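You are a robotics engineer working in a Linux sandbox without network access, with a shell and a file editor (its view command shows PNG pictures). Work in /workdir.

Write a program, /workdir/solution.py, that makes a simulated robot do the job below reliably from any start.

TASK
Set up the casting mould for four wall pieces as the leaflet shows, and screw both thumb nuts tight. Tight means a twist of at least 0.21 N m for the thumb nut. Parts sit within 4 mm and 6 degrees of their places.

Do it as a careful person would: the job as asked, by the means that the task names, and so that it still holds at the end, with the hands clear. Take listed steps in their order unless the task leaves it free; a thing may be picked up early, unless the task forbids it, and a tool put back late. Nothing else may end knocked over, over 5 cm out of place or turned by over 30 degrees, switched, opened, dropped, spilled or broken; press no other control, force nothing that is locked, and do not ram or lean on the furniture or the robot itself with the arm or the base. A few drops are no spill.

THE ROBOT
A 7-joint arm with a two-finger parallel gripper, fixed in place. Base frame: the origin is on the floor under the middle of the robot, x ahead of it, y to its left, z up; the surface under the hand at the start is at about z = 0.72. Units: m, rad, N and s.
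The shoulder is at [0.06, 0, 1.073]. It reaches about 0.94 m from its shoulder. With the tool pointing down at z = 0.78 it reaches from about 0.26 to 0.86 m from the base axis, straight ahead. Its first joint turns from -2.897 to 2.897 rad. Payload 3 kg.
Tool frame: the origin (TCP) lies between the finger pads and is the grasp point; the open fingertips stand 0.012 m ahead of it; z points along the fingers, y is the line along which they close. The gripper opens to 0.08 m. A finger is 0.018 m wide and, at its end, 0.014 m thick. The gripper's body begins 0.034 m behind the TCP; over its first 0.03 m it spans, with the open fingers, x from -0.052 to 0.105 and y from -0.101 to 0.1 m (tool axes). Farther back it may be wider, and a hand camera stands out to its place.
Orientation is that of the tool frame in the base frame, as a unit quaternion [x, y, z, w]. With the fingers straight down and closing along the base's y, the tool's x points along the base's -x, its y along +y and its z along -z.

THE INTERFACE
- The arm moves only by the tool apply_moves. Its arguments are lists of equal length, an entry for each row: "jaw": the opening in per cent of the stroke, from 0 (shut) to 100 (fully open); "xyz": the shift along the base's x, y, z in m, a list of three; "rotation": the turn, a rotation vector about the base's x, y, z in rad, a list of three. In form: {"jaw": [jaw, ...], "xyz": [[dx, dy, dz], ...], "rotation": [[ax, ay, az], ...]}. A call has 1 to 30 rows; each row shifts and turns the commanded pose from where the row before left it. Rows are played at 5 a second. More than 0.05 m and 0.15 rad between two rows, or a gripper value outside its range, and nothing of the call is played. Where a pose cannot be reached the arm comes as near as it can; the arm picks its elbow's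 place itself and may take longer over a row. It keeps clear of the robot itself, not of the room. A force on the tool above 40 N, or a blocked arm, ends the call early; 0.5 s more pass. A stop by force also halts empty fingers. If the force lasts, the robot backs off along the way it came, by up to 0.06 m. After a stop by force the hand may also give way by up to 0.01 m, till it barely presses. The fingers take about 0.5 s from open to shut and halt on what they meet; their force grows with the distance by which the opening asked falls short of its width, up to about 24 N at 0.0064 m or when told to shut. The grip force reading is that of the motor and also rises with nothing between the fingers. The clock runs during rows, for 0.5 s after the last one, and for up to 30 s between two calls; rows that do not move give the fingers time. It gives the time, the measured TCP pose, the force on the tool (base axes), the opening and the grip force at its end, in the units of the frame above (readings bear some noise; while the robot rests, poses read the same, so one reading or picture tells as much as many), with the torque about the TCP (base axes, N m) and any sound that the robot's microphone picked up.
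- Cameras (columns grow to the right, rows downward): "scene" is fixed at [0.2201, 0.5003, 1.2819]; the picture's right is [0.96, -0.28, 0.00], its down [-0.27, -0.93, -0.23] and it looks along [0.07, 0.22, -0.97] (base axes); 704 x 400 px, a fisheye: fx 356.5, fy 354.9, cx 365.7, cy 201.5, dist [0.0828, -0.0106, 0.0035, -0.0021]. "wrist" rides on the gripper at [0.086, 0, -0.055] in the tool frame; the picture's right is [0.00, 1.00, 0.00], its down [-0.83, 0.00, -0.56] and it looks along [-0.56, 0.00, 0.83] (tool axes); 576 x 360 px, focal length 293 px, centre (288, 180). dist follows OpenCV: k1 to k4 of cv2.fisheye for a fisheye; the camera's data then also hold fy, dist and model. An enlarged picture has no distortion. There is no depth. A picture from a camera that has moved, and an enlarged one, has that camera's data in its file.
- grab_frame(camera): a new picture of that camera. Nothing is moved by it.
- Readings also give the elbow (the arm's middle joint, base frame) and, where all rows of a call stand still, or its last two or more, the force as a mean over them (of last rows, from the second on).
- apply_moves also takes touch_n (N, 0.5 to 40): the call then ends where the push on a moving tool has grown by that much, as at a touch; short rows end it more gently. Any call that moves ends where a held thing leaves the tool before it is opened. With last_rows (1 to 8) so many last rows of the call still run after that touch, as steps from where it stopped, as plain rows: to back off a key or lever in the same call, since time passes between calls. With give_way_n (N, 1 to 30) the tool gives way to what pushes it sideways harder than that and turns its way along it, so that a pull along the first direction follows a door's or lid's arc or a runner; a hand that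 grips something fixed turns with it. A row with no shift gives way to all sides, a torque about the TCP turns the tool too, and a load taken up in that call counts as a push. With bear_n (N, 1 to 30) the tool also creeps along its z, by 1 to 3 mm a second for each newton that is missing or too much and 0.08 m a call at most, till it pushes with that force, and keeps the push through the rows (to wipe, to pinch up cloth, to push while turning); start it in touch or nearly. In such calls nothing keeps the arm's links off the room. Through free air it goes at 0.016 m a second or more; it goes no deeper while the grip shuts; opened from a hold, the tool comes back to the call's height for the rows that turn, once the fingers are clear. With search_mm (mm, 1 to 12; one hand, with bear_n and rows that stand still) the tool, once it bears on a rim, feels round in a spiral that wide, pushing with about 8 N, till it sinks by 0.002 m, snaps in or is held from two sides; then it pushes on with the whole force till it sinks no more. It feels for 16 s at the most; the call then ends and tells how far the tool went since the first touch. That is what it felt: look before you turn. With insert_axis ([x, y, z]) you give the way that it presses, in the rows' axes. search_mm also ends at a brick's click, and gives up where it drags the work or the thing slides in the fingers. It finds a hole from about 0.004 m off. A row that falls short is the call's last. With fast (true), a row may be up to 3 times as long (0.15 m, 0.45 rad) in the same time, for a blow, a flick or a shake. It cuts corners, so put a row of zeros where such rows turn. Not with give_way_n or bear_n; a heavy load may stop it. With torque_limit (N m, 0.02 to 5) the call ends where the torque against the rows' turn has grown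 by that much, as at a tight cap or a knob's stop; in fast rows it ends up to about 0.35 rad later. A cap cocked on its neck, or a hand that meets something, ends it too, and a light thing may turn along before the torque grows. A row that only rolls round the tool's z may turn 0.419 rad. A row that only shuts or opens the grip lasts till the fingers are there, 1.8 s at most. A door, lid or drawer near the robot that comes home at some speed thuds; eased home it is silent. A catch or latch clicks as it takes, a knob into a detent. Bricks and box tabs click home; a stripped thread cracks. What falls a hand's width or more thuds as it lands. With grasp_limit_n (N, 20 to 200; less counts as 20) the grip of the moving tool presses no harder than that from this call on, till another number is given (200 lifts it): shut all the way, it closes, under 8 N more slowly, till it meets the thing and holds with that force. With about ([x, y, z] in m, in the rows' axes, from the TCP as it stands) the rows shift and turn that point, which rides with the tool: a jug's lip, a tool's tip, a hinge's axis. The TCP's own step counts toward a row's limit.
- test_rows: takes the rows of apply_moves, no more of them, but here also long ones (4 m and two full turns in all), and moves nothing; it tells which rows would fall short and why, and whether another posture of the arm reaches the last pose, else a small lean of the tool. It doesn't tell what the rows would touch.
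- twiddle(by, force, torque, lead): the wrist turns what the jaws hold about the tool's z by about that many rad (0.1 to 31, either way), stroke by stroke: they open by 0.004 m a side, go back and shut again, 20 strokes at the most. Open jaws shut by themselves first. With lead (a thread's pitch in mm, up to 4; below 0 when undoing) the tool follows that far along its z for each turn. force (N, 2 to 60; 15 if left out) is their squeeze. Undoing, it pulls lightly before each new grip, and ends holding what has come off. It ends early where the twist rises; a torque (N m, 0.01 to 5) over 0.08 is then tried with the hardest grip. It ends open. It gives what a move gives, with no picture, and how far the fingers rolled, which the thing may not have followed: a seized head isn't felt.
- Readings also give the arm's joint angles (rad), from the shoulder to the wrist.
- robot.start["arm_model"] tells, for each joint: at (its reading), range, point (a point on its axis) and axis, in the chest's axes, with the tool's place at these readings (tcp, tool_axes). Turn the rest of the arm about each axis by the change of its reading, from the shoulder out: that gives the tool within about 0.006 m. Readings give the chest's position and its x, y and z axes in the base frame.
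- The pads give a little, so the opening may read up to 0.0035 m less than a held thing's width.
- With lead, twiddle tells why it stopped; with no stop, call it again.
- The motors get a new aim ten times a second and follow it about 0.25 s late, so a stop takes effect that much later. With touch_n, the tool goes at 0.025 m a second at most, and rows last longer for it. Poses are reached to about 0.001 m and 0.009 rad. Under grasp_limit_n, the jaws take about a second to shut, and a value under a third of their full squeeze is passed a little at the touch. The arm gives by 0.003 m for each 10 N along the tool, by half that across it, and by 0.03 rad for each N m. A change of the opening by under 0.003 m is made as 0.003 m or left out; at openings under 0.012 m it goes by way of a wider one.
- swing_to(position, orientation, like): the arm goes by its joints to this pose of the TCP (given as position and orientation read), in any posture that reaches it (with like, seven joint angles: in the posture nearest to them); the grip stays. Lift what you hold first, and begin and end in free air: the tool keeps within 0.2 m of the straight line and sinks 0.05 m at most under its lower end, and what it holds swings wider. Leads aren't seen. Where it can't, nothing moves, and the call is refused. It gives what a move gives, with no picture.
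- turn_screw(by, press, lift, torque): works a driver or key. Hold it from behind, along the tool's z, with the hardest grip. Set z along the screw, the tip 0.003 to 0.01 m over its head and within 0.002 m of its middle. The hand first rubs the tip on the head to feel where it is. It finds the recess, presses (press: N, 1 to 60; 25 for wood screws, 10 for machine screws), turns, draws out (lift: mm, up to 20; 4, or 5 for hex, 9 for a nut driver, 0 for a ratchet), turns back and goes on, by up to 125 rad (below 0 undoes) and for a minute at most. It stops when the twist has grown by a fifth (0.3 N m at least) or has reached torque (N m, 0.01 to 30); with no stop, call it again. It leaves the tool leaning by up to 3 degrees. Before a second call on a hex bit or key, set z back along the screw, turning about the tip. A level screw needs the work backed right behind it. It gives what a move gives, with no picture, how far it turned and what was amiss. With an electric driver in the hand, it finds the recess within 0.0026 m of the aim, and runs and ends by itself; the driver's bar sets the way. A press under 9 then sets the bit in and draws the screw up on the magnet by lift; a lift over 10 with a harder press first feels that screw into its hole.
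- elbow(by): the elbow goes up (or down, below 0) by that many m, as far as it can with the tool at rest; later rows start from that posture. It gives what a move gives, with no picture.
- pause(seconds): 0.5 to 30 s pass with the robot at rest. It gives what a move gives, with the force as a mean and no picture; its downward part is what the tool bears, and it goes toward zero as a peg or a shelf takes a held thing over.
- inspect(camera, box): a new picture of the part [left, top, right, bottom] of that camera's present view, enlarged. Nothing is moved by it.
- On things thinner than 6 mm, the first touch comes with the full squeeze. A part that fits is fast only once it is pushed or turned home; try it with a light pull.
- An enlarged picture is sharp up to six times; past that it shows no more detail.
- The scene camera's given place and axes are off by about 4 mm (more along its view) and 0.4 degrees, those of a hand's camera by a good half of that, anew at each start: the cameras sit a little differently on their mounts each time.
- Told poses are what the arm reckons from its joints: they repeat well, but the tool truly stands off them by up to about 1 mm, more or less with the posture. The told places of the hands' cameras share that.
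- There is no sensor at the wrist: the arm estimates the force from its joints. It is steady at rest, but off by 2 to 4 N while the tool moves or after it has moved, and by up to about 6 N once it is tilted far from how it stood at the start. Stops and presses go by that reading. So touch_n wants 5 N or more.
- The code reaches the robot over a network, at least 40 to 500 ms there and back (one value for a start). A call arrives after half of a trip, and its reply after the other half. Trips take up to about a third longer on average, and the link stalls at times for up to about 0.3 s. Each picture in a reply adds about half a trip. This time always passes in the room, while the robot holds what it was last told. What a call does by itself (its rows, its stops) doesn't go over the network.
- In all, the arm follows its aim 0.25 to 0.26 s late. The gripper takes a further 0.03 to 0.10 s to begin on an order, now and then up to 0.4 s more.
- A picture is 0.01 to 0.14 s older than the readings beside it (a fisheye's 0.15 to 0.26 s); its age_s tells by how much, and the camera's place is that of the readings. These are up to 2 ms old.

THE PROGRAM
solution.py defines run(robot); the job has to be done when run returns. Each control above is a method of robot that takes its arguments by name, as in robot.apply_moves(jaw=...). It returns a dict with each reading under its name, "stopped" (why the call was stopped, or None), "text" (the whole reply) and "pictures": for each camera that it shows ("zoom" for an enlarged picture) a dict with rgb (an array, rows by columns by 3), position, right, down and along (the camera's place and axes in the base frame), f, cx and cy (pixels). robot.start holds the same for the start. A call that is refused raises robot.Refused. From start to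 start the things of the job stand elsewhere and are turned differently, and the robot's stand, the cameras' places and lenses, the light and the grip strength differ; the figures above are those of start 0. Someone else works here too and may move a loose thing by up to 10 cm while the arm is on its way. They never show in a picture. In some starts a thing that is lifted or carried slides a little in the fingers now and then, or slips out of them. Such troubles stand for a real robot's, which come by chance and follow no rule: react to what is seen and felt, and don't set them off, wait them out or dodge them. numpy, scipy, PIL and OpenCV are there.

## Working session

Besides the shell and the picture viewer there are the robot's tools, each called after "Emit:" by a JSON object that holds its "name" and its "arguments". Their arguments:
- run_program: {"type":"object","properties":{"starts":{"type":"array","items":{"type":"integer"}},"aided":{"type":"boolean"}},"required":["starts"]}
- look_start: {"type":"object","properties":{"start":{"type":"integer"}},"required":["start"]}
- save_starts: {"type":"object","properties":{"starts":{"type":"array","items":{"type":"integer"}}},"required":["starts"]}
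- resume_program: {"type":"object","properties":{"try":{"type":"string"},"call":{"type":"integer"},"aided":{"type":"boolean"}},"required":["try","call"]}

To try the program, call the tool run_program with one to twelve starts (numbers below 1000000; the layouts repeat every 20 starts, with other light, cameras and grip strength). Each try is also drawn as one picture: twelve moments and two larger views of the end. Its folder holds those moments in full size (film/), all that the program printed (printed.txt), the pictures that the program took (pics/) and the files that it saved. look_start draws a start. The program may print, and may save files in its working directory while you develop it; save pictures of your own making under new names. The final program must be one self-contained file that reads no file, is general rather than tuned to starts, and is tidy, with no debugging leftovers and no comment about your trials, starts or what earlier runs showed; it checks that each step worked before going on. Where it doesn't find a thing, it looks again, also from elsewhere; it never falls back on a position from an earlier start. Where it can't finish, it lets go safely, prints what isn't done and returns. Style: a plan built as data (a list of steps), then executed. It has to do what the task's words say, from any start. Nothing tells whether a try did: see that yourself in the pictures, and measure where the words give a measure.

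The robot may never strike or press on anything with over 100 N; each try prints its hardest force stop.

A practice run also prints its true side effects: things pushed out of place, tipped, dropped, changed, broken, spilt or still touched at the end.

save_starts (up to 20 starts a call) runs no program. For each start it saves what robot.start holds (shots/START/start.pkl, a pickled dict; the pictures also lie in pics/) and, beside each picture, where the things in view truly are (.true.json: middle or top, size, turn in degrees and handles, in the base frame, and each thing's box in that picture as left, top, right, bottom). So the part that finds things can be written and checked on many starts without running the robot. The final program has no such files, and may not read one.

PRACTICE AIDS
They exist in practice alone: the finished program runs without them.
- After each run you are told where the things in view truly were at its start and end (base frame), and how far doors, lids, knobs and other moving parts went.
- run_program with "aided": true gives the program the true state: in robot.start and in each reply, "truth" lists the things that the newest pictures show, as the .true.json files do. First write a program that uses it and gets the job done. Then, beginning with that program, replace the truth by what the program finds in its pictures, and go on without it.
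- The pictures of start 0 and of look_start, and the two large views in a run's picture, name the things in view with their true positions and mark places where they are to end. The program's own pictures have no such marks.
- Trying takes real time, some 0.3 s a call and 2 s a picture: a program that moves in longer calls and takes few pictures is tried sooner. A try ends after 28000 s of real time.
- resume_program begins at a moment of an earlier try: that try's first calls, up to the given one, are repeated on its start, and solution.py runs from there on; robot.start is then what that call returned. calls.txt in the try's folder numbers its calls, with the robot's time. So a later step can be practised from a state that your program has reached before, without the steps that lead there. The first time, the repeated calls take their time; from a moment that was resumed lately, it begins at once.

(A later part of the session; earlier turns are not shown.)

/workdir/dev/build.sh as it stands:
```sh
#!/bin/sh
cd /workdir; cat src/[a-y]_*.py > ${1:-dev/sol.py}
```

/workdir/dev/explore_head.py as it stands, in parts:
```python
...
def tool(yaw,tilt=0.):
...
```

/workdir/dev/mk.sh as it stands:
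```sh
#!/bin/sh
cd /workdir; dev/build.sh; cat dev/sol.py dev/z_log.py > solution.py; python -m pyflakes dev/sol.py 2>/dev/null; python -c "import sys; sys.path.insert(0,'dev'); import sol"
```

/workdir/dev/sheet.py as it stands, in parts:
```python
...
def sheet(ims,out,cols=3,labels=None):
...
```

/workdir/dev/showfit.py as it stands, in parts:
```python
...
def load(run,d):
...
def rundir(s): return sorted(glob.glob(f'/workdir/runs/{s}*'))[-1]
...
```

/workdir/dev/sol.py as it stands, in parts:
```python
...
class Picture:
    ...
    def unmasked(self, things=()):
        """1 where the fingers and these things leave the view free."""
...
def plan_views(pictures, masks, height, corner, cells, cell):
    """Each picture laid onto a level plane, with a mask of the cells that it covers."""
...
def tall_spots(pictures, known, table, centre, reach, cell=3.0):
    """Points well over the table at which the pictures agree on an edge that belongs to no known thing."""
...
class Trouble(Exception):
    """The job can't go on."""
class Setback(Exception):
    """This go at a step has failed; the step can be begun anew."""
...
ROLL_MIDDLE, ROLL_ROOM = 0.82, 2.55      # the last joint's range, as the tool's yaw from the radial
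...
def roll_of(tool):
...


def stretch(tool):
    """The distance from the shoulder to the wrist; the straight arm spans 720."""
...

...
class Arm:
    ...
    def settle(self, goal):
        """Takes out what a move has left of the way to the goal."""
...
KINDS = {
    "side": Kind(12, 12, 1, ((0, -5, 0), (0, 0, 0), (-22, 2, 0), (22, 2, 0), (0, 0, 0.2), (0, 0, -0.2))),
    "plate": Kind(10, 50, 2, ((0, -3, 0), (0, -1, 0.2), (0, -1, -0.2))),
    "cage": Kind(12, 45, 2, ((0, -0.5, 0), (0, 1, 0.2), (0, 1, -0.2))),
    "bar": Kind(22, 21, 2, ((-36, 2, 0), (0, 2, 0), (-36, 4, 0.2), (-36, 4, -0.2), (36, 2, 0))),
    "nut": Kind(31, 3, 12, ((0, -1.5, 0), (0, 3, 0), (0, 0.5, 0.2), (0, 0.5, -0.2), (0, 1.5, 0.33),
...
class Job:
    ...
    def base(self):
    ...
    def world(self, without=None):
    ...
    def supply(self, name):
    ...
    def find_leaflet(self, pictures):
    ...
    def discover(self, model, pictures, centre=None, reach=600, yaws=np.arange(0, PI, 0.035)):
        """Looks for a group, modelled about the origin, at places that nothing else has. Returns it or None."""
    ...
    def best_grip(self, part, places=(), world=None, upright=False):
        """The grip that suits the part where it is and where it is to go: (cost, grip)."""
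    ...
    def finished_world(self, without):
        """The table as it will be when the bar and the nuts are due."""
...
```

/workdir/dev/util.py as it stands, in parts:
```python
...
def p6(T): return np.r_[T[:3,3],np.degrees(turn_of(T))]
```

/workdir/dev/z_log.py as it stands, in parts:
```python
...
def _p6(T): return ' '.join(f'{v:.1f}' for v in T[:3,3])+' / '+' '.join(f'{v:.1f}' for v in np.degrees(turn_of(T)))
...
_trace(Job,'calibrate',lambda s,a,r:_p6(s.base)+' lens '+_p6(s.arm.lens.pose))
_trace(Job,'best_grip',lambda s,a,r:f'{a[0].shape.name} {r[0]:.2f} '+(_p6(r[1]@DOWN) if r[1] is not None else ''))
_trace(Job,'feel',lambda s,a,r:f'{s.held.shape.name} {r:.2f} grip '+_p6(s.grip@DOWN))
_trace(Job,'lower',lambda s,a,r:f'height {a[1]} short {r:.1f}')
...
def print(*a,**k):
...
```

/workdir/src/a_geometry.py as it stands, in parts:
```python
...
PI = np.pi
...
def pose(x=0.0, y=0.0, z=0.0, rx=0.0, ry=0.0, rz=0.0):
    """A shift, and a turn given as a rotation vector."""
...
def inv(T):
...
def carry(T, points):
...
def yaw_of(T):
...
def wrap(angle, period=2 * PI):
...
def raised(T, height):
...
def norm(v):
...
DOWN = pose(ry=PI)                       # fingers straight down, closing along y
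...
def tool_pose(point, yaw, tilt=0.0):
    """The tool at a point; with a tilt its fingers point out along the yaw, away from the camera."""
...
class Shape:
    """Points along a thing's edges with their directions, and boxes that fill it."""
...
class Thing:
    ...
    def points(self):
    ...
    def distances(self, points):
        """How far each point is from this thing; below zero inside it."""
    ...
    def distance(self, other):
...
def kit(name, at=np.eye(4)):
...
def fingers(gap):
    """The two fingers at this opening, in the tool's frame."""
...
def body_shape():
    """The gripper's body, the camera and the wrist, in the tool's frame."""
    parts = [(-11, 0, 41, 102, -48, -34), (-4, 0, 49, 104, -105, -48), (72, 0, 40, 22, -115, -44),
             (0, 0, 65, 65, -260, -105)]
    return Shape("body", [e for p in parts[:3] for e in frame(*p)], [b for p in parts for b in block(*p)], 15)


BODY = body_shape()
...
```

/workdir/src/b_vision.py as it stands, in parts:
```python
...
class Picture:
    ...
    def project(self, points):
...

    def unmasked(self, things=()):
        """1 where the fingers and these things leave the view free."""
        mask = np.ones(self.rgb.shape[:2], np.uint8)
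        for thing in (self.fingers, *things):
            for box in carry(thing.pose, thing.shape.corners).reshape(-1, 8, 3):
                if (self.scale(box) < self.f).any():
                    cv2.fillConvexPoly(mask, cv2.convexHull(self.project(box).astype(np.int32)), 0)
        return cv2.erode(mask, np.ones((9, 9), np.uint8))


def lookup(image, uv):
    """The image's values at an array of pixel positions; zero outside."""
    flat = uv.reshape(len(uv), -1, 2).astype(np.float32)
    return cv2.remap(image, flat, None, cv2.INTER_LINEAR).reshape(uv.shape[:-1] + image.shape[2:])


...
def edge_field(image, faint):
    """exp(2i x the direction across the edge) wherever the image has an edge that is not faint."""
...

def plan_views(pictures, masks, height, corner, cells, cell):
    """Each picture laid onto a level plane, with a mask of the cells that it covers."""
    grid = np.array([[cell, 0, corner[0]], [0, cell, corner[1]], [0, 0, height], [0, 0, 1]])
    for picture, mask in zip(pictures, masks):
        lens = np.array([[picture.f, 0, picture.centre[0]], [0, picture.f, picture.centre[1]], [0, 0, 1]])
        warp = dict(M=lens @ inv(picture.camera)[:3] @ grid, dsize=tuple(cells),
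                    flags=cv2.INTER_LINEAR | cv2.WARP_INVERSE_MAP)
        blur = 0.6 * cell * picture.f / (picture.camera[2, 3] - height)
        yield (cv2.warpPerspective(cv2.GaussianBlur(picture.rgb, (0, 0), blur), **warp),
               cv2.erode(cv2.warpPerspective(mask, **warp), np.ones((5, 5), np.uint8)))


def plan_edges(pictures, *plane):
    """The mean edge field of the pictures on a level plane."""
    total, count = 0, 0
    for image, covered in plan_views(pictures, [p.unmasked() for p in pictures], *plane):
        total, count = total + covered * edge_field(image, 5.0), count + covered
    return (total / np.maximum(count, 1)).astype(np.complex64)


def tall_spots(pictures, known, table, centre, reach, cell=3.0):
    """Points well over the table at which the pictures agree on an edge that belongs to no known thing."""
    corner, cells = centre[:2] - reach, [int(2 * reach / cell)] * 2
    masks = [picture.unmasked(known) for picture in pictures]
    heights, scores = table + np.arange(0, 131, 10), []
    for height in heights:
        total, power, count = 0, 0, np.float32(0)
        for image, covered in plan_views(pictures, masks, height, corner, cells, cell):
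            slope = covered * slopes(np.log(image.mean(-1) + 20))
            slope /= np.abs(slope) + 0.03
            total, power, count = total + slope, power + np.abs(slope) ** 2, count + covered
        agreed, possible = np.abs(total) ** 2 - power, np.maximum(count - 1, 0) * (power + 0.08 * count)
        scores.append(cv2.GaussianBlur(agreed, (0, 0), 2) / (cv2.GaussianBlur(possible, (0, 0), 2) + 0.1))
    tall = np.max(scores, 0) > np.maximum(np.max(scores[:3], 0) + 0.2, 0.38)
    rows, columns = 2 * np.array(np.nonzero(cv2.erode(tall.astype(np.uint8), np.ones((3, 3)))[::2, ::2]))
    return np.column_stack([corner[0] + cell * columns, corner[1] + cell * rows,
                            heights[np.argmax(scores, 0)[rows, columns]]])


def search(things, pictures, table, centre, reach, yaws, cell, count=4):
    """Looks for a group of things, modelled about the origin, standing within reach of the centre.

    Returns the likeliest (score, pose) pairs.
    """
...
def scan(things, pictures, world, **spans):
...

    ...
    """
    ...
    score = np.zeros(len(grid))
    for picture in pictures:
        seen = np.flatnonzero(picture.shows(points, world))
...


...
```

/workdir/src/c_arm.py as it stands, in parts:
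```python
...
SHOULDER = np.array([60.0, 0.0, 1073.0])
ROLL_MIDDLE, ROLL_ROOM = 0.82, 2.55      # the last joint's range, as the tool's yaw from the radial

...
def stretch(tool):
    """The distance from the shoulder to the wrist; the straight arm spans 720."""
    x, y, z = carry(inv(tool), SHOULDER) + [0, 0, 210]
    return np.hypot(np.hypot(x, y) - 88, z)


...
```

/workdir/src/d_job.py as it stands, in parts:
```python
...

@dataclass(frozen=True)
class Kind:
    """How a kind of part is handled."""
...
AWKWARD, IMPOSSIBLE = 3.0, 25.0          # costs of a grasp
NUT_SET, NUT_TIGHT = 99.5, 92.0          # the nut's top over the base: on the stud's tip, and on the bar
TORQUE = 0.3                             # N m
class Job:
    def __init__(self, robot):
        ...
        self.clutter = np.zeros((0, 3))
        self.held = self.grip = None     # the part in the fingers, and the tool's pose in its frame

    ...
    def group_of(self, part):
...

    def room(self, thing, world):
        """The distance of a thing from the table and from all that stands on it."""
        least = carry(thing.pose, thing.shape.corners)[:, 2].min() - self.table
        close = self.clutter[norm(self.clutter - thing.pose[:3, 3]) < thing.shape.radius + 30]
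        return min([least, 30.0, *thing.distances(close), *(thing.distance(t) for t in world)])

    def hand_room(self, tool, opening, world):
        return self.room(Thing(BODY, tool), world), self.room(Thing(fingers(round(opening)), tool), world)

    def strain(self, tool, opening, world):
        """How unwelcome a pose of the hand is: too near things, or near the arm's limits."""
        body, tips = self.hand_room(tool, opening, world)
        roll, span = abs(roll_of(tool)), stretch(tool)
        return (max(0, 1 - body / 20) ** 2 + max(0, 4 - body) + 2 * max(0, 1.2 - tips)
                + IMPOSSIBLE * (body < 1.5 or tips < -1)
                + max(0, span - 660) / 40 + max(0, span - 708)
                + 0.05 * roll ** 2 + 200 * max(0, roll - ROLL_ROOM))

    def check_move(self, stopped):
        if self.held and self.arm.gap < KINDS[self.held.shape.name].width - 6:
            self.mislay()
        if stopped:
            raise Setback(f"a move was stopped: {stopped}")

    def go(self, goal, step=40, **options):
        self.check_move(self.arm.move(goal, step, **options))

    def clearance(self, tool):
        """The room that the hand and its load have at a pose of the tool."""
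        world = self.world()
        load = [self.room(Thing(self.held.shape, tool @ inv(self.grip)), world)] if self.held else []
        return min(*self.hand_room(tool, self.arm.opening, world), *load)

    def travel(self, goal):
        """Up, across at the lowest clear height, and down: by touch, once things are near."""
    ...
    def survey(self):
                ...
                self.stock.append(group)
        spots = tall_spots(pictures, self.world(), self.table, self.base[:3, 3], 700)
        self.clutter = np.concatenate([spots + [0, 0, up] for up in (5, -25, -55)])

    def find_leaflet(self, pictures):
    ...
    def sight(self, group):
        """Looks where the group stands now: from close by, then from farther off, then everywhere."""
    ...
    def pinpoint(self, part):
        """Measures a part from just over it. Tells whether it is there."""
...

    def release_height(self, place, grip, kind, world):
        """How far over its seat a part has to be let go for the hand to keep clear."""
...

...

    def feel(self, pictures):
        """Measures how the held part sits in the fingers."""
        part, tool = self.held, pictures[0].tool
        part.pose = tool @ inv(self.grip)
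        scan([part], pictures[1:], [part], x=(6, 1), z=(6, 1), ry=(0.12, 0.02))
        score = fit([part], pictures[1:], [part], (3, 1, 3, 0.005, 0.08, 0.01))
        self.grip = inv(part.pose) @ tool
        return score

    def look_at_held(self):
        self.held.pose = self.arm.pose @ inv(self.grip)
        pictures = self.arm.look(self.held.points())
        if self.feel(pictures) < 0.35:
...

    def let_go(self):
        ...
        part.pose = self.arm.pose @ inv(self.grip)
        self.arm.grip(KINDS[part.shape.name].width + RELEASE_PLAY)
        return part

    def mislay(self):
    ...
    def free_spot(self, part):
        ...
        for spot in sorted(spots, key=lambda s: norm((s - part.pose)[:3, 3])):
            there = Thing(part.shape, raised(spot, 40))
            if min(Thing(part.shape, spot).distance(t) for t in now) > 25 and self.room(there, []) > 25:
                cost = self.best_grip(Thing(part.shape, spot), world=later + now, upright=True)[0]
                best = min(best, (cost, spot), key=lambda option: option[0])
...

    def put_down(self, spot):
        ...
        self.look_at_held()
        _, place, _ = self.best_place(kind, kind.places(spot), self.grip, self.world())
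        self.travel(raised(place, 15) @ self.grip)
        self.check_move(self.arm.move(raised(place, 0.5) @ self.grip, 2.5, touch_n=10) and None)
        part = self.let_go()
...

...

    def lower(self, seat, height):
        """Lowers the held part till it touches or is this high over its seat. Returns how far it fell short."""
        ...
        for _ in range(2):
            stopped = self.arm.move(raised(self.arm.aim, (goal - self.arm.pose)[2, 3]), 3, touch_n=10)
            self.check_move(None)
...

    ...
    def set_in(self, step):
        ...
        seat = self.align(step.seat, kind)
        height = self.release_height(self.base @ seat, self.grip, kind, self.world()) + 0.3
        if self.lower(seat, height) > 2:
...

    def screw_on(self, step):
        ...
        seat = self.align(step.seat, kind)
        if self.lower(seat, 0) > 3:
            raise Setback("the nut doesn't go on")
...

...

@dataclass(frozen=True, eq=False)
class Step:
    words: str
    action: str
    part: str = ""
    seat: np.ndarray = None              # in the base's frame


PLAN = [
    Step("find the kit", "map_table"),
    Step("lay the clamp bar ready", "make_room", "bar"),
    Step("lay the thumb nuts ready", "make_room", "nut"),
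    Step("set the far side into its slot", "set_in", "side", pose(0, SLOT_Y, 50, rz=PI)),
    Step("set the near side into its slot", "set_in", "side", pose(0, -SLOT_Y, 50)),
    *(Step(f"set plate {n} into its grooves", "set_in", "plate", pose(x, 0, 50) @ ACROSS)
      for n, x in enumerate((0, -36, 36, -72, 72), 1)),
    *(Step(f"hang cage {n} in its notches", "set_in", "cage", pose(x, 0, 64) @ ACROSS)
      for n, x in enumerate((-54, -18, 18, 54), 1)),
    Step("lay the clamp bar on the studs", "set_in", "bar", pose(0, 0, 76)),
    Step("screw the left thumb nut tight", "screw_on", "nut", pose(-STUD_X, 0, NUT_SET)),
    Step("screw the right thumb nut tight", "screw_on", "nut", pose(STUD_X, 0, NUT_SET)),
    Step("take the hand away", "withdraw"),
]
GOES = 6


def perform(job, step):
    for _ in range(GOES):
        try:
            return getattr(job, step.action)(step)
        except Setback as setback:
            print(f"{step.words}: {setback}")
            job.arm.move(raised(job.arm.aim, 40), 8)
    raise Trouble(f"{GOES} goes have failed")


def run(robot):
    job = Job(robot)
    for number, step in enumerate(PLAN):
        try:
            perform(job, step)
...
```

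```bash
cd /workdir && python - <<'E'
s=open('src/a_geometry.py').read()
a=s.index("    parts = [(-11, 0, 41"); b=s.index('    return Shape("body"')
s=s[:a]+'''    parts = [(0, 0, 22, 103, -70, -34), (0, 0, 33, 104, -105, -70), (26.5, 0, 80, 16, -115, -44),
             (0, 0, 62, 62, -260, -105)]
'''+s[b:]
open('src/a_geometry.py','w').write(s)
E
dev/build.sh; cd dev; cat t_lay.py; cat > state.py <<'E'
from showfit import *
class R: start=dict(orientation=[0,1,0,0],position=[0.4,0.1,1.0],finger_gap=0.08)
def jobfrom(name):
    run=rundir(name); D=pickle.load(open(run+'/fits.pkl','rb'))
    d=[d for d in D if d['who']=='discover'][0]
    _,pics,w=load(run,d); job=Job(R); job.arm.lens=pics[0].lens
    job.mould=w[:1]; job.table=job.base[2,3]-20; job.find_leaflet(pics)
    for n,c in (("plate",1),("cage",1),("side",1),("bar",1),("nut",2)):
        for _ in range(c): job.stock.append(job.discover(kit(n),pics))
    spots=tall_spots(pics,job.world(),job.table,job.base[:3,3],700)
    job.clutter=np.concatenate([spots+[0,0,up] for up in(5,-25,-55)]); job.spots=spots
    job.area=np.concatenate([t.points()[:,:2] for t in job.world() if t not in job.scenery])
    return job,pics
def why(job,tool,opening,world):
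    out=[]
    for th in(Thing(BODY,tool),Thing(fingers(round(opening)),tool)):
        c=job.clutter[norm(job.clutter-tool[:3,3])<300]
        d=[(th.distance(t),t.shape.name) for t in world]+([(th.distances(c).min(),'clutter')] if len(c) else [])
        out.append('%.1f %s'%min(d))
    return out,round(stretch(tool)),round(roll_of(tool),2)
def planview(job,pics,size=700):
    im=np.zeros((700,700,3),np.float32);n=np.zeros((700,700,1)); corner=job.base[:2,3]-size; c=size/350
    for image,m in plan_views(pics,[p.unmasked() for p in pics],725,corner,[700,700],c): im+=image*m[...,None]; n+=m[...,None]
    im=(im/np.maximum(n,1)).astype(np.uint8)
    for p in job.spots:
        h=p[2]-720; cv2.circle(im,tuple(((p[:2]-corner)/c).astype(int)),1,(0,255,0) if h<45 else (0,200,255) if h<75 else (255,0,0) if h<105 else (255,0,255),-1)
    return im[::-1].copy()
if __name__=='__main__':
    ims=[]
    for name in sys.argv[1:]:
        job,pics=jobfrom(name); ims.append(planview(job,pics,600)); print(name)
        for n in('side','bar','nut'):
            for p in job.supply(n):
                c,g=job.best_grip(p); c2,_=job.best_grip(p,world=job.finished_world(p),upright=True)
                print(' ',n,p6(inv(job.base)@p.pose)[[0,1,5]],'%.1f %.1f'%(c,c2),why(job,p.pose@g,KINDS[n].width+12,job.world(p)))
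    sheet([cv2.resize(i,(560,560),interpolation=cv2.INTER_AREA) for i in ims],'/tmp/s.png',min(3,len(ims)),sys.argv[1:])
E
python state.py 014_start4 014_start5 014_start7
```

```text
from util import *
import time
out={}
for n in range(20):
    L=pickle.load(open(logp(n),'rb')); lens=Thing(None,np.eye(4)); T=truths(L)
    pics=[Picture(p,0,lens) for t,p,r,tr in L if t=='survey']
    zs=[Picture(p,0,lens) for t,p,r,tr in L if t=='z']
    F=search(kit('base'),pics,720,np.array([380,0.]),(520,860),np.arange(0,PI,0.035),2.5)
    B=kit('base',F[0][1]); s=fit(B,zs,B,(10,10,.01,1e-5,1e-5,.1),(5,3,2,1.2,1),(2,2,3,.005,.005,.005))
    P=B[0].pose
    if P[:2,1]@P[:2,3]<0: P=P@pose(rz=PI)
    print(n,f'{F[0][0]:.2f} {F[1][0]:.2f} sup {s:.2f}',p6(P),p6(lens.pose),sorted(set(o['name'] for o in T)))
    out[n]=(P,lens.pose,T)
pickle.dump(out,open('lay.pkl','wb'))
014_start4
  side [-278.26   84.97 -175.23] 42.5 47.0 (['29.0 side', '12.1 side'], 747, np.float64(0.39))
  side [-274.27   37.14    4.77] 1.7 1.7 (['30.0 cage', '14.0 side'], 707, np.float64(0.4))
  bar [ -38.15 -139.57 -177.27] 1.3 34.5 (['9.4 clutter', '30.0 cage'], 488, np.float64(0.51))
  nut [204.77  76.78  60.33] 0.6 0.8 (['20.9 base', '30.0 bar'], 655, np.float64(-1.18))
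  nut [ 139.27 -138.98   45.5 ] 0.0 0.0 (['28.7 clutter', '30.0 cage'], 471, np.float64(0.6))
014_start5
  side [-336.31   48.4  -153.97] 28.8 29.7 (['29.0 side', '12.1 side'], 734, np.float64(0.6))
  side [-315.25    5.27   26.03] 35.3 35.3 (['-3.6 clutter', '14.0 side'], 688, np.float64(0.62))
  bar [ 269.21 -105.07  178.75] 32.1 34.5 (['-1.2 clutter', '11.1 clutter'], 459, np.float64(-2.22))
  nut [ -52.93 -164.1    59.04] 0.0 0.0 (['28.6 base', '30.0 bar'], 431, np.float64(-0.17))
  nut [ 152.33 -220.84   60.26] 0.3 0.3 (['19.8 clutter', '30.0 base'], 344, np.float64(2.38))
014_start7
  side [-306.3    42.82  179.96] 0.0 0.0 (['29.0 side', '11.4 side'], 529, np.float64(0.15))
  side [-306.34   -5.18   -0.04] 0.0 0.0 (['29.0 side', '11.4 side'], 490, np.float64(0.1))
  bar [ 84.2  102.74 174.31] 32.2 38.9 (['-1.2 leaflet', '9.0 base'], 499, np.float64(-2.48))
  nut [  62.97 -138.22  105.23] 0.0 0.1 (['24.3 cage', '30.0 bar'], 267, np.float64(0.56))
  nut [167.17  40.31  90.53] 0.3 0.5 (['14.5 base', '2.2 base'], 446, np.float64(2.06))
```

View /tmp/s.png

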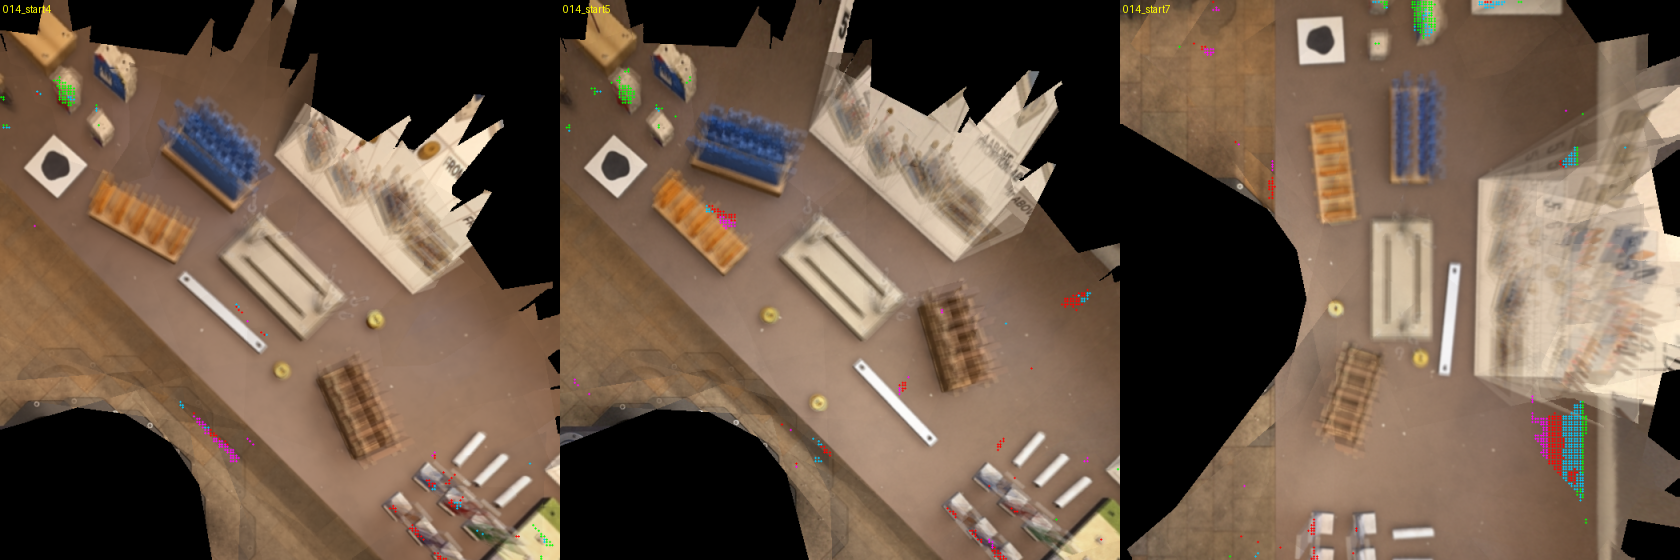

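```bash
cd /workdir/dev && python - <<'E'
from showfit import *
L=pickle.load(open('lay.pkl','rb'))
for n in range(20):
    B,lens,T=L[n]; o={}
    for t in T:
        if t['name'] in('clamp bar','leaflet','mould side'):
            c=carry(inv(B),np.multiply(t['centre'],1000)); a=np.degrees(wrap(np.radians(t.get('turn',t.get('yaw_deg',0)))-yaw_of(B),PI))
            o.setdefault(t['name'],[]).append((int(c[0]),int(c[1]),int(a),int(np.hypot(t['centre'][0]*1000-60,t['centre'][1]*1000))))
    print(n,o.get('clamp bar'),o.get('leaflet'),o.get('mould side'))
print([t for t in L[0][2] if t['name'] in('wire cage',)][0])
run=rundir('013_start0'); D=pickle.load(open(run+'/fits.pkl','rb'))
ims=[]
for d in D:
    if d['things'][0][0]=='cage' and d['who'] in('feel','pinpoint') and len(ims)<4: ims+= [p.rgb.astype(np.uint8) for p in load(run,d)[1][-1:]]
sheet(ims[:4],'/tmp/s.png',2,list('abcd'))
E
```

```text
0 [(121, -172, 45, 407)] None [(-272, 55, 45, 725), (-279, 103, 45, 771)]
1 [(-238, -210, 45, 497)] None [(-287, 0, 45, 705), (-297, 48, 45, 752)]
2 [(-29, -165, 44, 426)] None [(-271, 61, 44, 730), (-275, 109, 44, 775)]
3 [(68, -150, 44, 395)] None [(-292, -6, 44, 706), (-307, 39, 44, 750)]
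4 [(-37, -140, 44, 551)] None [(-272, 35, 44, 798), (-276, 84, 44, 843)]
5 [(267, -105, 45, 540)] None [(-316, 4, 45, 775), (-337, 47, 45, 822)]
6 [(58, -176, 89, 356)] None [(-318, -13, 89, 564), (-303, 32, 89, 600)]
7 [(81, 103, -89, 564)] None [(-307, -6, -89, 571), (-308, 41, -89, 610)]
8 [(322, -131, -44, 482)] None [(-269, 13, -44, 628), (-260, 60, -44, 664)]
9 [(-46, -173, 45, 405)] None [(-252, 48, 45, 668), (-248, 96, 45, 712)]
10 [(151, -148, 44, 542)] None [(-277, 13, 44, 757), (-292, 58, 44, 805)]
11 [(220, -124, 45, 522)] None [(-296, 2, 45, 736), (-303, 50, 45, 780)]
12 [(23, -89, 44, 442)] None [(-326, 16, 44, 681), (-310, 61, 44, 709)]
13 [(6, -170, -89, 297)] None [(-315, 23, -89, 547), (-301, 69, -89, 582)]
14 [(-12, -173, 89, 290)] None [(-306, 22, 89, 593), (-294, 68, 89, 625)]
15 [(112, -191, 44, 343)] None [(-277, 50, 44, 738), (-277, 99, 44, 776)]
16 [(97, -148, 44, 438)] None [(-279, 12, 44, 750), (-283, 61, 44, 791)]
17 [(10, -194, -45, 283)] None [(-296, 33, -45, 589), (-303, 80, -45, 635)]
18 [(-11, -168, 45, 372)] None [(-248, -3, 45, 620), (-253, 44, 45, 664)]
19 [(182, -198, 45, 344)] None [(-285, 25, 45, 665), (-294, 72, 45, 709)]
{'name': 'wire cage', 'centre': [0.598, 0.309, 0.758], 'size': [0.012, 0.084, 0.059], 'yaw': -42.0, 'tilt': 0, 'foot_top_z': [0.729, 0.788]}
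```

View /tmp/s.png

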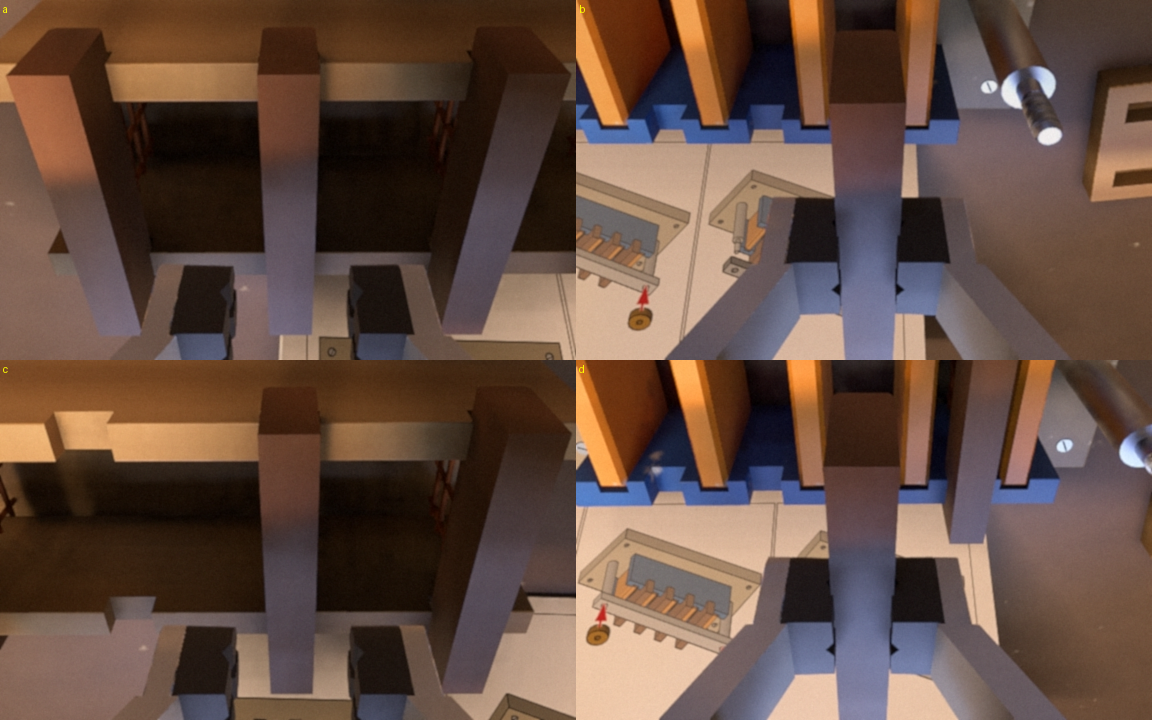

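```bash
cd /workdir && python - <<'E'
s=open('src/b_vision.py').read()
a=s.index('def tall_spots'); b=s.index('def search')
s=s[:a]+'''def busy_spots(pictures, height, centre, reach, cell=3.0):
    """Points at this height through which no picture sees a plain surface."""
    corner, cells = centre[:2] - reach, [int(2 * reach / cell)] * 2
    busy, count = True, 0
    for image, covered in plan_views(pictures, height, corner, cells, cell):
        sharp = covered * (np.abs(edge_field(image, 14.0)) > 0.5)
        busy, count = busy & (cv2.dilate(sharp, np.ones((5, 5), np.uint8)) >= covered), count + covered
    solid = cv2.erode((busy & (count >= 2)).astype(np.uint8), np.ones((3, 3), np.uint8))
    rows, columns = np.nonzero(solid[::2, ::2])
    return np.column_stack([corner[0] + 2 * cell * columns, corner[1] + 2 * cell * rows, rows * 0 + height])


'''+s[b:]
s=s.replace('def plan_views(pictures, masks, height','def plan_views(pictures, height').replace("for picture, mask in zip(pictures, masks):","for picture in pictures:").replace("cv2.warpPerspective(mask, **warp)","cv2.warpPerspective(picture.unmasked(), **warp)").replace("plan_views(pictures, [p.unmasked() for p in pictures], *plane)","plan_views(pictures, *plane)")
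a=s.index("    def unmasked"); b=s.index("def lookup")
s=s[:a]+'''    def unmasked(self):
        """1 where the fingers leave the view free."""
        mask = np.ones(self.rgb.shape[:2], np.uint8)
        for box in self.fingers.shape.corners.reshape(-1, 8, 3):
            outline = cv2.convexHull(self.project(carry(self.tool, box)).astype(np.int32))
            cv2.fillConvexPoly(mask, outline, 0)
        return cv2.erode(mask, np.ones((9, 9), np.uint8))


'''+s[b:]
open('src/b_vision.py','w').write(s)

s=open('src/d_job.py').read()
a=s.index("@dataclass(frozen=True)\nclass Kind"); b=s.index("NUT_SET, NUT_TIGHT")
s=s[:a]+'''@dataclass(frozen=True, eq=False)
class Grip:
    tool: np.ndarray                     # in the part's frame
    width: float                         # between the faces that the fingers take
    price: float = 0.0
    offset: float = 0.0                  # how far the closing fingers draw the part along
    play: float = 12.0                   # how much wider than needed the fingers open

    @property
    def opening(self):
        return self.width + 2 * abs(self.offset) + self.play

    def approach(self, part_pose):
        return part_pose @ self.tool @ pose(y=self.offset)


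def top_grips(width, heights, along=(0,), tilts=(0, 0.2, -0.2), offsets=(0,), turns=2):
    """Grips from above, by the part's faces; the plainest cost the least."""
    grips = []
    for z, x, tilt, offset, play, k in itertools.product(heights, along, tilts, offsets, (12, 5), range(turns)):
        price = (0.1 * abs(z - heights[0]) + abs(x - along[0]) / 60 + 2.5 * abs(tilt) + abs(offset) / 8
                 + (play < 12))
        tool = pose(rz=2 * PI * k / turns) @ tool_pose((x, 0, z), 0, tilt)
        grips.append(Grip(tool, width, price, offset, play))
    return sorted(grips, key=lambda grip: grip.price)


@dataclass(frozen=True)
class Kind:
    """How a kind of part is handled."""
    entry: float                         # how far over its seat it first meets the mould
    ways: int                            # in how many ways round it fits its seat
    grips: list

    def places(self, seat):
        return [seat @ pose(rz=k * 2 * PI / self.ways) for k in range(self.ways)]


KINDS = {
    "side": Kind(12, 1, top_grips(12, (-5, -1), (0, -36, 36, -72, 72), (0, 0.2, -0.2, -0.35, -0.5))),
    "plate": Kind(50, 2, top_grips(10, (-3, -1), tilts=(0, 0.2, -0.2, -0.4))),
    "cage": Kind(45, 2, top_grips(12, (-0.5, 1.5), tilts=(0, 0.2, -0.2, -0.4))),
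    "bar": Kind(21, 2, top_grips(22, (2, 5), (-36, 0, 36, -65, 65, -90, 90), (0, -0.3), (0, 4, -4, 12, -12, 22, -22))),
    "nut": Kind(3, 12, top_grips(31, (-1.5, 0.5, 3), tilts=(0, 0.2, -0.2, 0.33, -0.4, -0.6), offsets=(0, 4, -4),
                                 turns=12)),
}
RELEASE_PLAY = 6                         # how much wider than the part the fingers open to let it go
AWKWARD = 3.0                            # the extra cost that makes it worth laying a part elsewhere
'''+s[b:]
s=s.replace("self.held = self.grip = None     # the part in the fingers, and the tool's pose in its frame","self.held = self.grip = None     # the part in the fingers, and how it is held\n        self.area = None")
a=s.index("    def room(self"); b=s.index("    def go(self")
s=s[:a]+'''    def room(self, thing, world):
        """The distance of a thing from the table and from the known things on it."""
        least = carry(thing.pose, thing.shape.corners)[:, 2].min() - self.table
        return min([least, 30.0, *(thing.distance(t) for t in world)])

    def crowding(self, thing, margin):
        """How many clutter points lie within the margin round a thing."""
        close = self.clutter[norm(self.clutter - thing.pose[:3, 3]) < thing.shape.radius + margin]
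        return (thing.distances(close) < margin).sum()

    def hand_room(self, tool, opening, world):
        return self.room(Thing(BODY, tool), world), self.room(Thing(fingers(round(opening)), tool), world)

    def strain(self, tool, opening, world):
        """How unwelcome a pose of the hand is: too near things, or near the arm's limits."""
        roll, span = abs(roll_of(tool)), stretch(tool)
        if roll > ROLL_ROOM or span > 713:
            return np.inf
        body, tips = self.hand_room(tool, opening, world)
        if body < 1.5 or tips < 0:
            return np.inf
        return (max(0, 1 - body / 20) ** 2 + max(0, 4 - body) + 2 * max(0, 1.2 - tips)
                + 0.03 * self.crowding(Thing(BODY, tool), 8)
                + max(0, span - 660) / 40 + max(0, span - 700) / 8 + 0.05 * roll ** 2)

    def check_move(self, stopped):
        if self.held and self.arm.gap < self.grip.width - 6:
            self.mislay()
        if stopped:
            raise Setback(f"a move was stopped: {stopped}")

'''+s[b:]
s=s.replace("Thing(self.held.shape, tool @ inv(self.grip))","Thing(self.held.shape, tool @ inv(self.grip.tool))")
s=s.replace('''        spots = tall_spots(pictures, self.world(), self.table, self.base[:3, 3], 700)
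        self.clutter = np.concatenate([spots + [0, 0, up] for up in (5, -25, -55)])
''','''        self.clutter = np.concatenate([busy_spots(pictures, self.table + height, self.base[:3, 3], 700)
                                       for height in (45, 65, 85)])
        for thing in self.world():
            self.clutter = self.clutter[thing.distances(self.clutter) > 48]
''')
a=s.index("    def release_height"); b=s.index("    def feel(")
s=s[:a]+'''    def release_height(self, place, grip, world):
        """How far over its seat a part has to be let go for the hand to keep clear."""
        for height in range(0, 31):
            body, tips = self.hand_room(raised(place, height) @ grip.tool, grip.width + RELEASE_PLAY, world)
            if body > 2.5 and tips > 0.8:
                break
        return height

    def best_place(self, places, grip, world):
        """Of places that come to the same, the one that suits the hand: (cost, place)."""
        options = []
        for place in sorted(places, key=lambda p: abs(roll_of(p @ grip.tool)))[:5]:
            height = self.release_height(place, grip, world)
            tool = raised(place, height) @ grip.tool
            options.append((self.strain(tool, grip.width + RELEASE_PLAY, world) + 0.05 * height, place))
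        return min(options, key=lambda option: option[0])

    def best_grip(self, part, places=(), world=None, upright=False):
        """The grip that suits the part where it is and where it is to go: (cost, grip)."""
        world = self.world(part) if world is None else world
        least, best = np.inf, None
        for grip in KINDS[part.shape.name].grips:
            if grip.price >= least or upright and grip.tool[2, 2] > -0.999:
                continue
            tool = grip.approach(part.pose)
            cost = grip.price + self.strain(tool, grip.opening, world)
            if cost < least and grip.offset:
                cost += np.inf if self.room(Thing(part.shape, raised(tool @ inv(grip.tool), 2)), world) < 1 else 0
            if cost < least and places:
                cost += self.best_place(places, grip, world)[0]
            if cost < least:
                least, best = cost, grip
        return least, best

    def take(self, part, places=(), upright=False):
        """Grips a part and lifts it."""
        grip = self.best_grip(part, places, upright=upright)[1]
        if not grip:
            raise Trouble(f"there is no room to take the {part.shape.name}")
        self.arm.opening = grip.opening
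        sighted = part.pose
        self.travel(raised(grip.approach(part.pose), 28))
        if not self.pinpoint(part) or norm((part.pose - sighted)[:3, 3]) > 8:
            self.sight(self.group_of(part))
            raise Setback(f"the {part.shape.name} is not where it was")
        over = raised(grip.approach(part.pose), 22)
        self.go(over, 10)
        self.arm.settle(over)
        self.go(raised(self.arm.aim, -22), 4, touch_n=10)
        self.arm.grip(0)
        if abs(self.arm.gap - grip.width + 1.2) > 3.5:
            self.arm.grip(grip.opening)
            raise Setback(f"the fingers have missed the {part.shape.name}")
        group = self.group_of(part)
        group.remove(part)
        self.stock = [g for g in self.stock if g]
        self.held = part
        self.grip = Grip(inv(part.pose) @ self.arm.pose @ pose(y=-grip.offset), grip.width)
        self.go(raised(self.arm.aim, 65), 12)

'''+s[b:]
s=s.replace("part.pose = tool @ inv(self.grip)\n","part.pose = tool @ inv(self.grip.tool)\n").replace("self.grip = inv(part.pose) @ tool","self.grip = Grip(inv(part.pose) @ tool, self.grip.width)")
s=s.replace("self.arm.pose @ inv(self.grip)\n","self.arm.pose @ inv(self.grip.tool)\n").replace("self.arm.grip(KINDS[part.shape.name].width + RELEASE_PLAY)","self.arm.grip(self.grip.width + RELEASE_PLAY)")
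s=s.replace("_, place, _ = self.best_place(kind, ","_, place = self.best_place(").replace(") @ self.grip\n",") @ self.grip.tool\n").replace("@ self.grip)","@ self.grip.tool)").replace("@ self.grip, 2.5","@ self.grip.tool, 2.5")
s=s.replace("self.release_height(self.base @ seat, self.grip, kind, self.world())","self.release_height(self.base @ seat, self.grip, self.world())")
s=s.replace('''            there = Thing(part.shape, raised(spot, 40))
            if min(Thing(part.shape, spot).distance(t) for t in now) > 25 and self.room(there, []) > 25:
''','''            there = Thing(part.shape, spot)
            if min(there.distance(t) for t in now) > 25 and self.crowding(there, 55) < 30:
''').replace("self.best_grip(Thing(part.shape, spot), world=later + now","self.best_grip(there, world=later + now")
s=s.replace("""        if self.lower(seat, 0) > 3:""","""        if self.lower(seat, 0, 1.5) > 3.5:""").replace("def lower(self, seat, height):","def lower(self, seat, height, step=3):").replace("[2, 3]), 3, touch_n=10)","[2, 3]), step, touch_n=10)")
open('src/d_job.py','w').write(s)
s=open('dev/z_log.py').read()
s=s.replace("(_p6(r[1]@DOWN) if r[1] is not None else '')","(_p6(r[1].tool@DOWN)+f' off {r[1].offset} play {r[1].play}' if r[1] is not None else '')").replace("_p6(s.grip@DOWN)","_p6(s.grip.tool@DOWN)")
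open('dev/z_log.py','w').write(s)
s=open('dev/state.py').read()
s=s.replace("""    spots=tall_spots(pics,job.world(),job.table,job.base[:3,3],700)
    job.clutter=np.concatenate([spots+[0,0,up] for up in(5,-25,-55)]); job.spots=spots
""","""    c=np.concatenate([busy_spots(pics,job.table+h,job.base[:3,3],700) for h in(45,65,85)])
    for t in job.world(): c=c[t.distances(c)>48]
    job.clutter=job.spots=c
""").replace("plan_views(pics,[p.unmasked() for p in pics],","plan_views(pics,").replace("why(job,p.pose@g,KINDS[n].width+12,job.world(p))","g and (p6(g.tool@DOWN),g.offset,g.play,why(job,g.approach(p.pose),g.opening,job.world(p)))").replace("h<45","h<50").replace("round(roll_of(tool),2)","round(float(roll_of(tool)),2)")
open('dev/state.py','w').write(s)
E
grep -n "self.grip[^.]" src/d_job.py | cut -c1-150; dev/mk.sh; cd dev; time python state.py 014_start4 014_start5 014_start7
```

```text
65:        self.held = self.grip = None     # the part in the fingers, and how it is held
331:        self.grip = Grip(inv(part.pose) @ self.arm.pose @ pose(y=-grip.offset), grip.width)
340:        self.grip = Grip(inv(part.pose) @ tool, self.grip.width)
389:        _, place = self.best_place(kind.places(spot), self.grip, self.world())
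432:        _, place = self.best_place(kind.places(self.base @ seat), self.grip, self.world())
484:        height = self.release_height(self.base @ seat, self.grip, self.world()) + 0.3
014_start4
  side [-278.26   84.97 -175.23] inf inf None
  side [-274.27   37.14    4.77] 1.9 2.0 (array([ 36.  ,  -0.  ,  -5.  ,  17.97,  -0.  , 179.1 ]), 0, 12, (['24.0 side', '9.7 side'], 692, 0.41))
  bar [ -38.15 -139.57 -177.27] 2.2 2.4 (array([-36.,   0.,   2.,   0.,  -0.,   0.]), 0, 12, (['-17.0 clutter', '11.0 clutter'], 476, 0.64))
  nut [204.77  76.78  60.33] 0.8 1.0 (array([  0.  ,   0.  ,   0.5 ,   0.  , -11.46,   0.  ]), 0, 12, (['9.5 clutter', '30.0 bar'], 655, -1.18))
  nut [ 139.27 -138.98   45.5 ] 0.0 0.0 (array([  0. ,   0. ,  -1.5,   0. ,  -0. , 120. ]), 0, 12, (['28.1 clutter', '30.0 cage'], 471, 0.6))
014_start5
  side [-336.31   48.4  -153.97] inf inf None
  side [-315.25    5.27   26.03] 0.8 0.8 (array([  0.,   0.,  -5.,   0.,  -0., 180.]), 0, 12, (['29.0 side', '11.4 side'], 692, 0.59))
  bar [ 269.21 -105.07  178.75] 2.2 2.2 (array([-90.,   0.,   2.,   0.,  -0.,   0.]), 0, 12, (['-15.2 clutter', '11.0 clutter'], 497, 1.14))
  nut [ -52.93 -164.1    59.04] 0.1 0.1 (array([ 0. ,  0. , -1.5,  0. , -0. , 60. ]), 0, 12, (['7.0 clutter', '30.0 bar'], 431, -0.69))
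  nut [ 152.33 -220.84   60.26] 0.9 0.9 (array([ 0. ,  0. , -1.5,  0. , -0. , 30. ]), 0, 12, (['-15.9 clutter', '30.0 base'], 344, -0.77))
014_start7
  side [-306.3    42.82  179.96] 0.0 0.0 (array([ 0.,  0., -5.,  0., -0.,  0.]), 0, 12, (['29.0 side', '11.4 side'], 529, 0.15))
  side [-306.34   -5.18   -0.04] 0.0 0.0 (array([  0.,   0.,  -5.,   0.,  -0., 180.]), 0, 12, (['29.0 side', '11.4 side'], 490, 0.1))
  bar [ 84.2  102.74 174.31] 6.9 inf (array([-65.  ,   0.  ,   5.  , -26.9 ,   0.  , 177.98]), -22, 12, (['-17.5 clutter', '1.3 nut'], 483, -2.29))
  nut [  62.97 -138.22  105.23] 1.1 1.1 (array([  0. ,   0. ,  -1.5,  -0. ,  -0. , -30. ]), 0, 12, (['-16.5 clutter', '11.4 clutter'], 267, -1.01))
  nut [167.17  40.31  90.53] 1.6 1.8 (array([  0. ,   0. ,  -1.5,   0. ,  -0. , 150. ]), 0, 12, (['-16.5 clutter', '2.2 base'], 446, 2.06))
real	1m0.852s
user	1m1.395s
sys	0m1.016s
```

View /tmp/s.png

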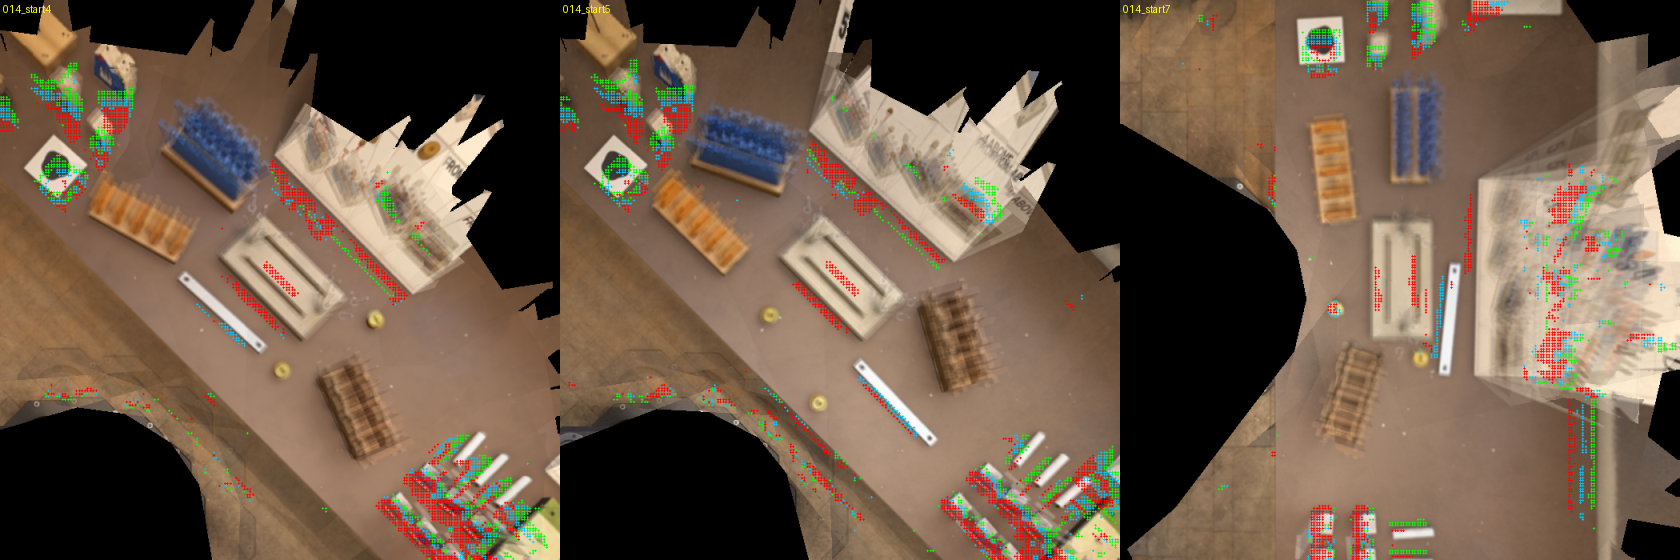

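```bash
cd /workdir && python - <<'E'
import pickle,glob,numpy as np
f=sorted(glob.glob('shots/*/start.pkl'))[0]; s=pickle.load(open(f,'rb')); m=s['arm_model']
print(f,type(m)); 
import pprint; pprint.pprint(m,width=170,compact=True)
print(s['position'],s['joint angles'] if 'joint angles' in s else s.keys())
E
```

```text
shots/0/start.pkl <class 'dict'>
{'at': [1.16867, -0.26424, 0.38415, 2.51886, 0.12828, 0.87249, 1.4577],
 'axis': [[0.0, 0.0, 1.0], [-0.9202, 0.3914, 0.0], [-0.1022, -0.2403, 0.9653], [-0.9947, 0.03, -0.0979], [0.0862, 0.7611, -0.6429], [-0.9936, 0.1126, 0.0001],
          [-0.0001, 0.0, -1.0]],
 'point': [[0.06, 0.0, 0.0], [0.06, 0.0, 0.0], [0.0277, -0.0759, 0.305], [0.0281, 0.0041, 0.325], [0.0567, 0.3498, 0.1408], [0.0567, 0.3498, 0.1408],
           [0.0666, 0.4373, 0.0338]],
 'range': [[-2.86234, 2.86234], [-1.72788, 1.72788], [-2.86234, 2.86234], [0.10472, 3.03687], [-2.86234, 2.86234], [-0.57596, 3.12414], [-3.64774, 2.07694]],
 'slides': [False, False, False, False, False, False, False],
 'tcp': [0.0666, 0.4372, -0.0662],
 'tool_axes': [[-1.0, -0.0002, 0.0001], [-0.0002, 1.0, 0.0], [-0.0001, 0.0, -1.0]]}
[0.0666, 0.4371, 1.0067] [1.169, -0.264, 0.384, 2.519, 0.127, 0.873, 1.457]
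```

```bash
cd /workdir && python - <<'E'
s=open('src/d_job.py').read()
s=s.replace('''        self.clutter = np.concatenate([busy_spots(pictures, self.table + height, self.base[:3, 3], 700)
                                       for height in (45, 65, 85)])
        for thing in self.world():
            self.clutter = self.clutter[thing.distances(self.clutter) > 48]
''','''        spots = busy_spots(pictures, self.table + 40, self.base[:3, 3], 700)
        for thing in self.world():
            spots = spots[thing.distances(spots) > 48]
        self.clutter = np.concatenate([spots + [0, 0, up] for up in (10, 30, 50)])
''')
s=s.replace("(0, 0.2, -0.2, -0.35, -0.5)","(0, 0.2, -0.2, 0.35, -0.35, 0.5, -0.5)")
s=s.replace("if roll > ROLL_ROOM or span > 713:","if roll > ROLL_ROOM or not 205 < span < 713:")
s=s.replace("+ max(0, span - 660) / 40 + max(0, span - 700) / 8 + 0.05 * roll ** 2)","+ max(0, span - 660) / 40 + max(0, span - 700, 235 - span) / 8\n                + 0.05 * roll ** 2 + 5 * max(0, roll - 2.5))")
s=s.replace("0.03 * self.crowding","0.02 * self.crowding")
open('src/d_job.py','w').write(s)
s=open('src/c_arm.py').read()
s=s.replace("0.82, 2.55","0.82, 2.75").replace("[0, 0, 210]","[0, 0, 207]")
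open('src/c_arm.py','w').write(s)
s=open('dev/state.py').read()
s=s.replace("""    c=np.concatenate([busy_spots(pics,job.table+h,job.base[:3,3],700) for h in(45,65,85)])
""","""    c=busy_spots(pics,job.table+40,job.base[:3,3],700)
""").replace("job.clutter=job.spots=c","job.spots=c; job.clutter=np.concatenate([c+[0,0,u] for u in(10,30,50)])").replace("c,g=job.best_grip(p);","c,g=job.best_grip(p,KINDS[n].places(job.base@pose(0,31,50,rz=PI)) if n=='side' else ());")
open('dev/state.py','w').write(s)
E
dev/mk.sh; cd dev; python state.py 014_start4 014_start5 014_start7 | grep -v nut
```

```text
014_start4
  side [-278.26   84.97 -175.23] inf inf None
  side [-274.27   37.14    4.77] 2.5 2.0 (array([  0.  ,   0.  ,  -5.  ,  31.34,  -0.  , 177.25]), 0, 12, (['19.4 side', '8.8 side'], 696, 0.37))
  bar [ -38.15 -139.57 -177.27] 0.0 2.1 (array([-36.,   0.,   2.,   0.,  -0.,   0.]), 0, 12, (['28.0 base', '30.0 cage'], 477, 0.64))
014_start5
  side [-336.31   48.4  -153.97] inf inf None
  side [-315.25    5.27   26.03] 1.6 0.8 (array([ 0.,  0., -5.,  0., -0.,  0.]), 0, 12, (['29.0 side', '11.4 side'], 692, -2.55))
  bar [ 269.21 -105.07  178.75] 0.3 0.2 (array([ 36.,  -0.,   2.,   0.,  -0., 180.]), 0, 12, (['15.4 cage', '30.0 base'], 464, -2.22))
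014_start7
  side [-306.3    42.82  179.96] 0.2 0.0 (array([ 0.,  0., -5.,  0., -0.,  0.]), 0, 12, (['29.0 side', '11.4 side'], 529, 0.15))
  side [-306.34   -5.18   -0.04] 0.5 0.0 (array([  0.,   0.,  -5.,   0.,  -0., 180.]), 0, 12, (['29.0 side', '11.4 side'], 491, 0.1))
```

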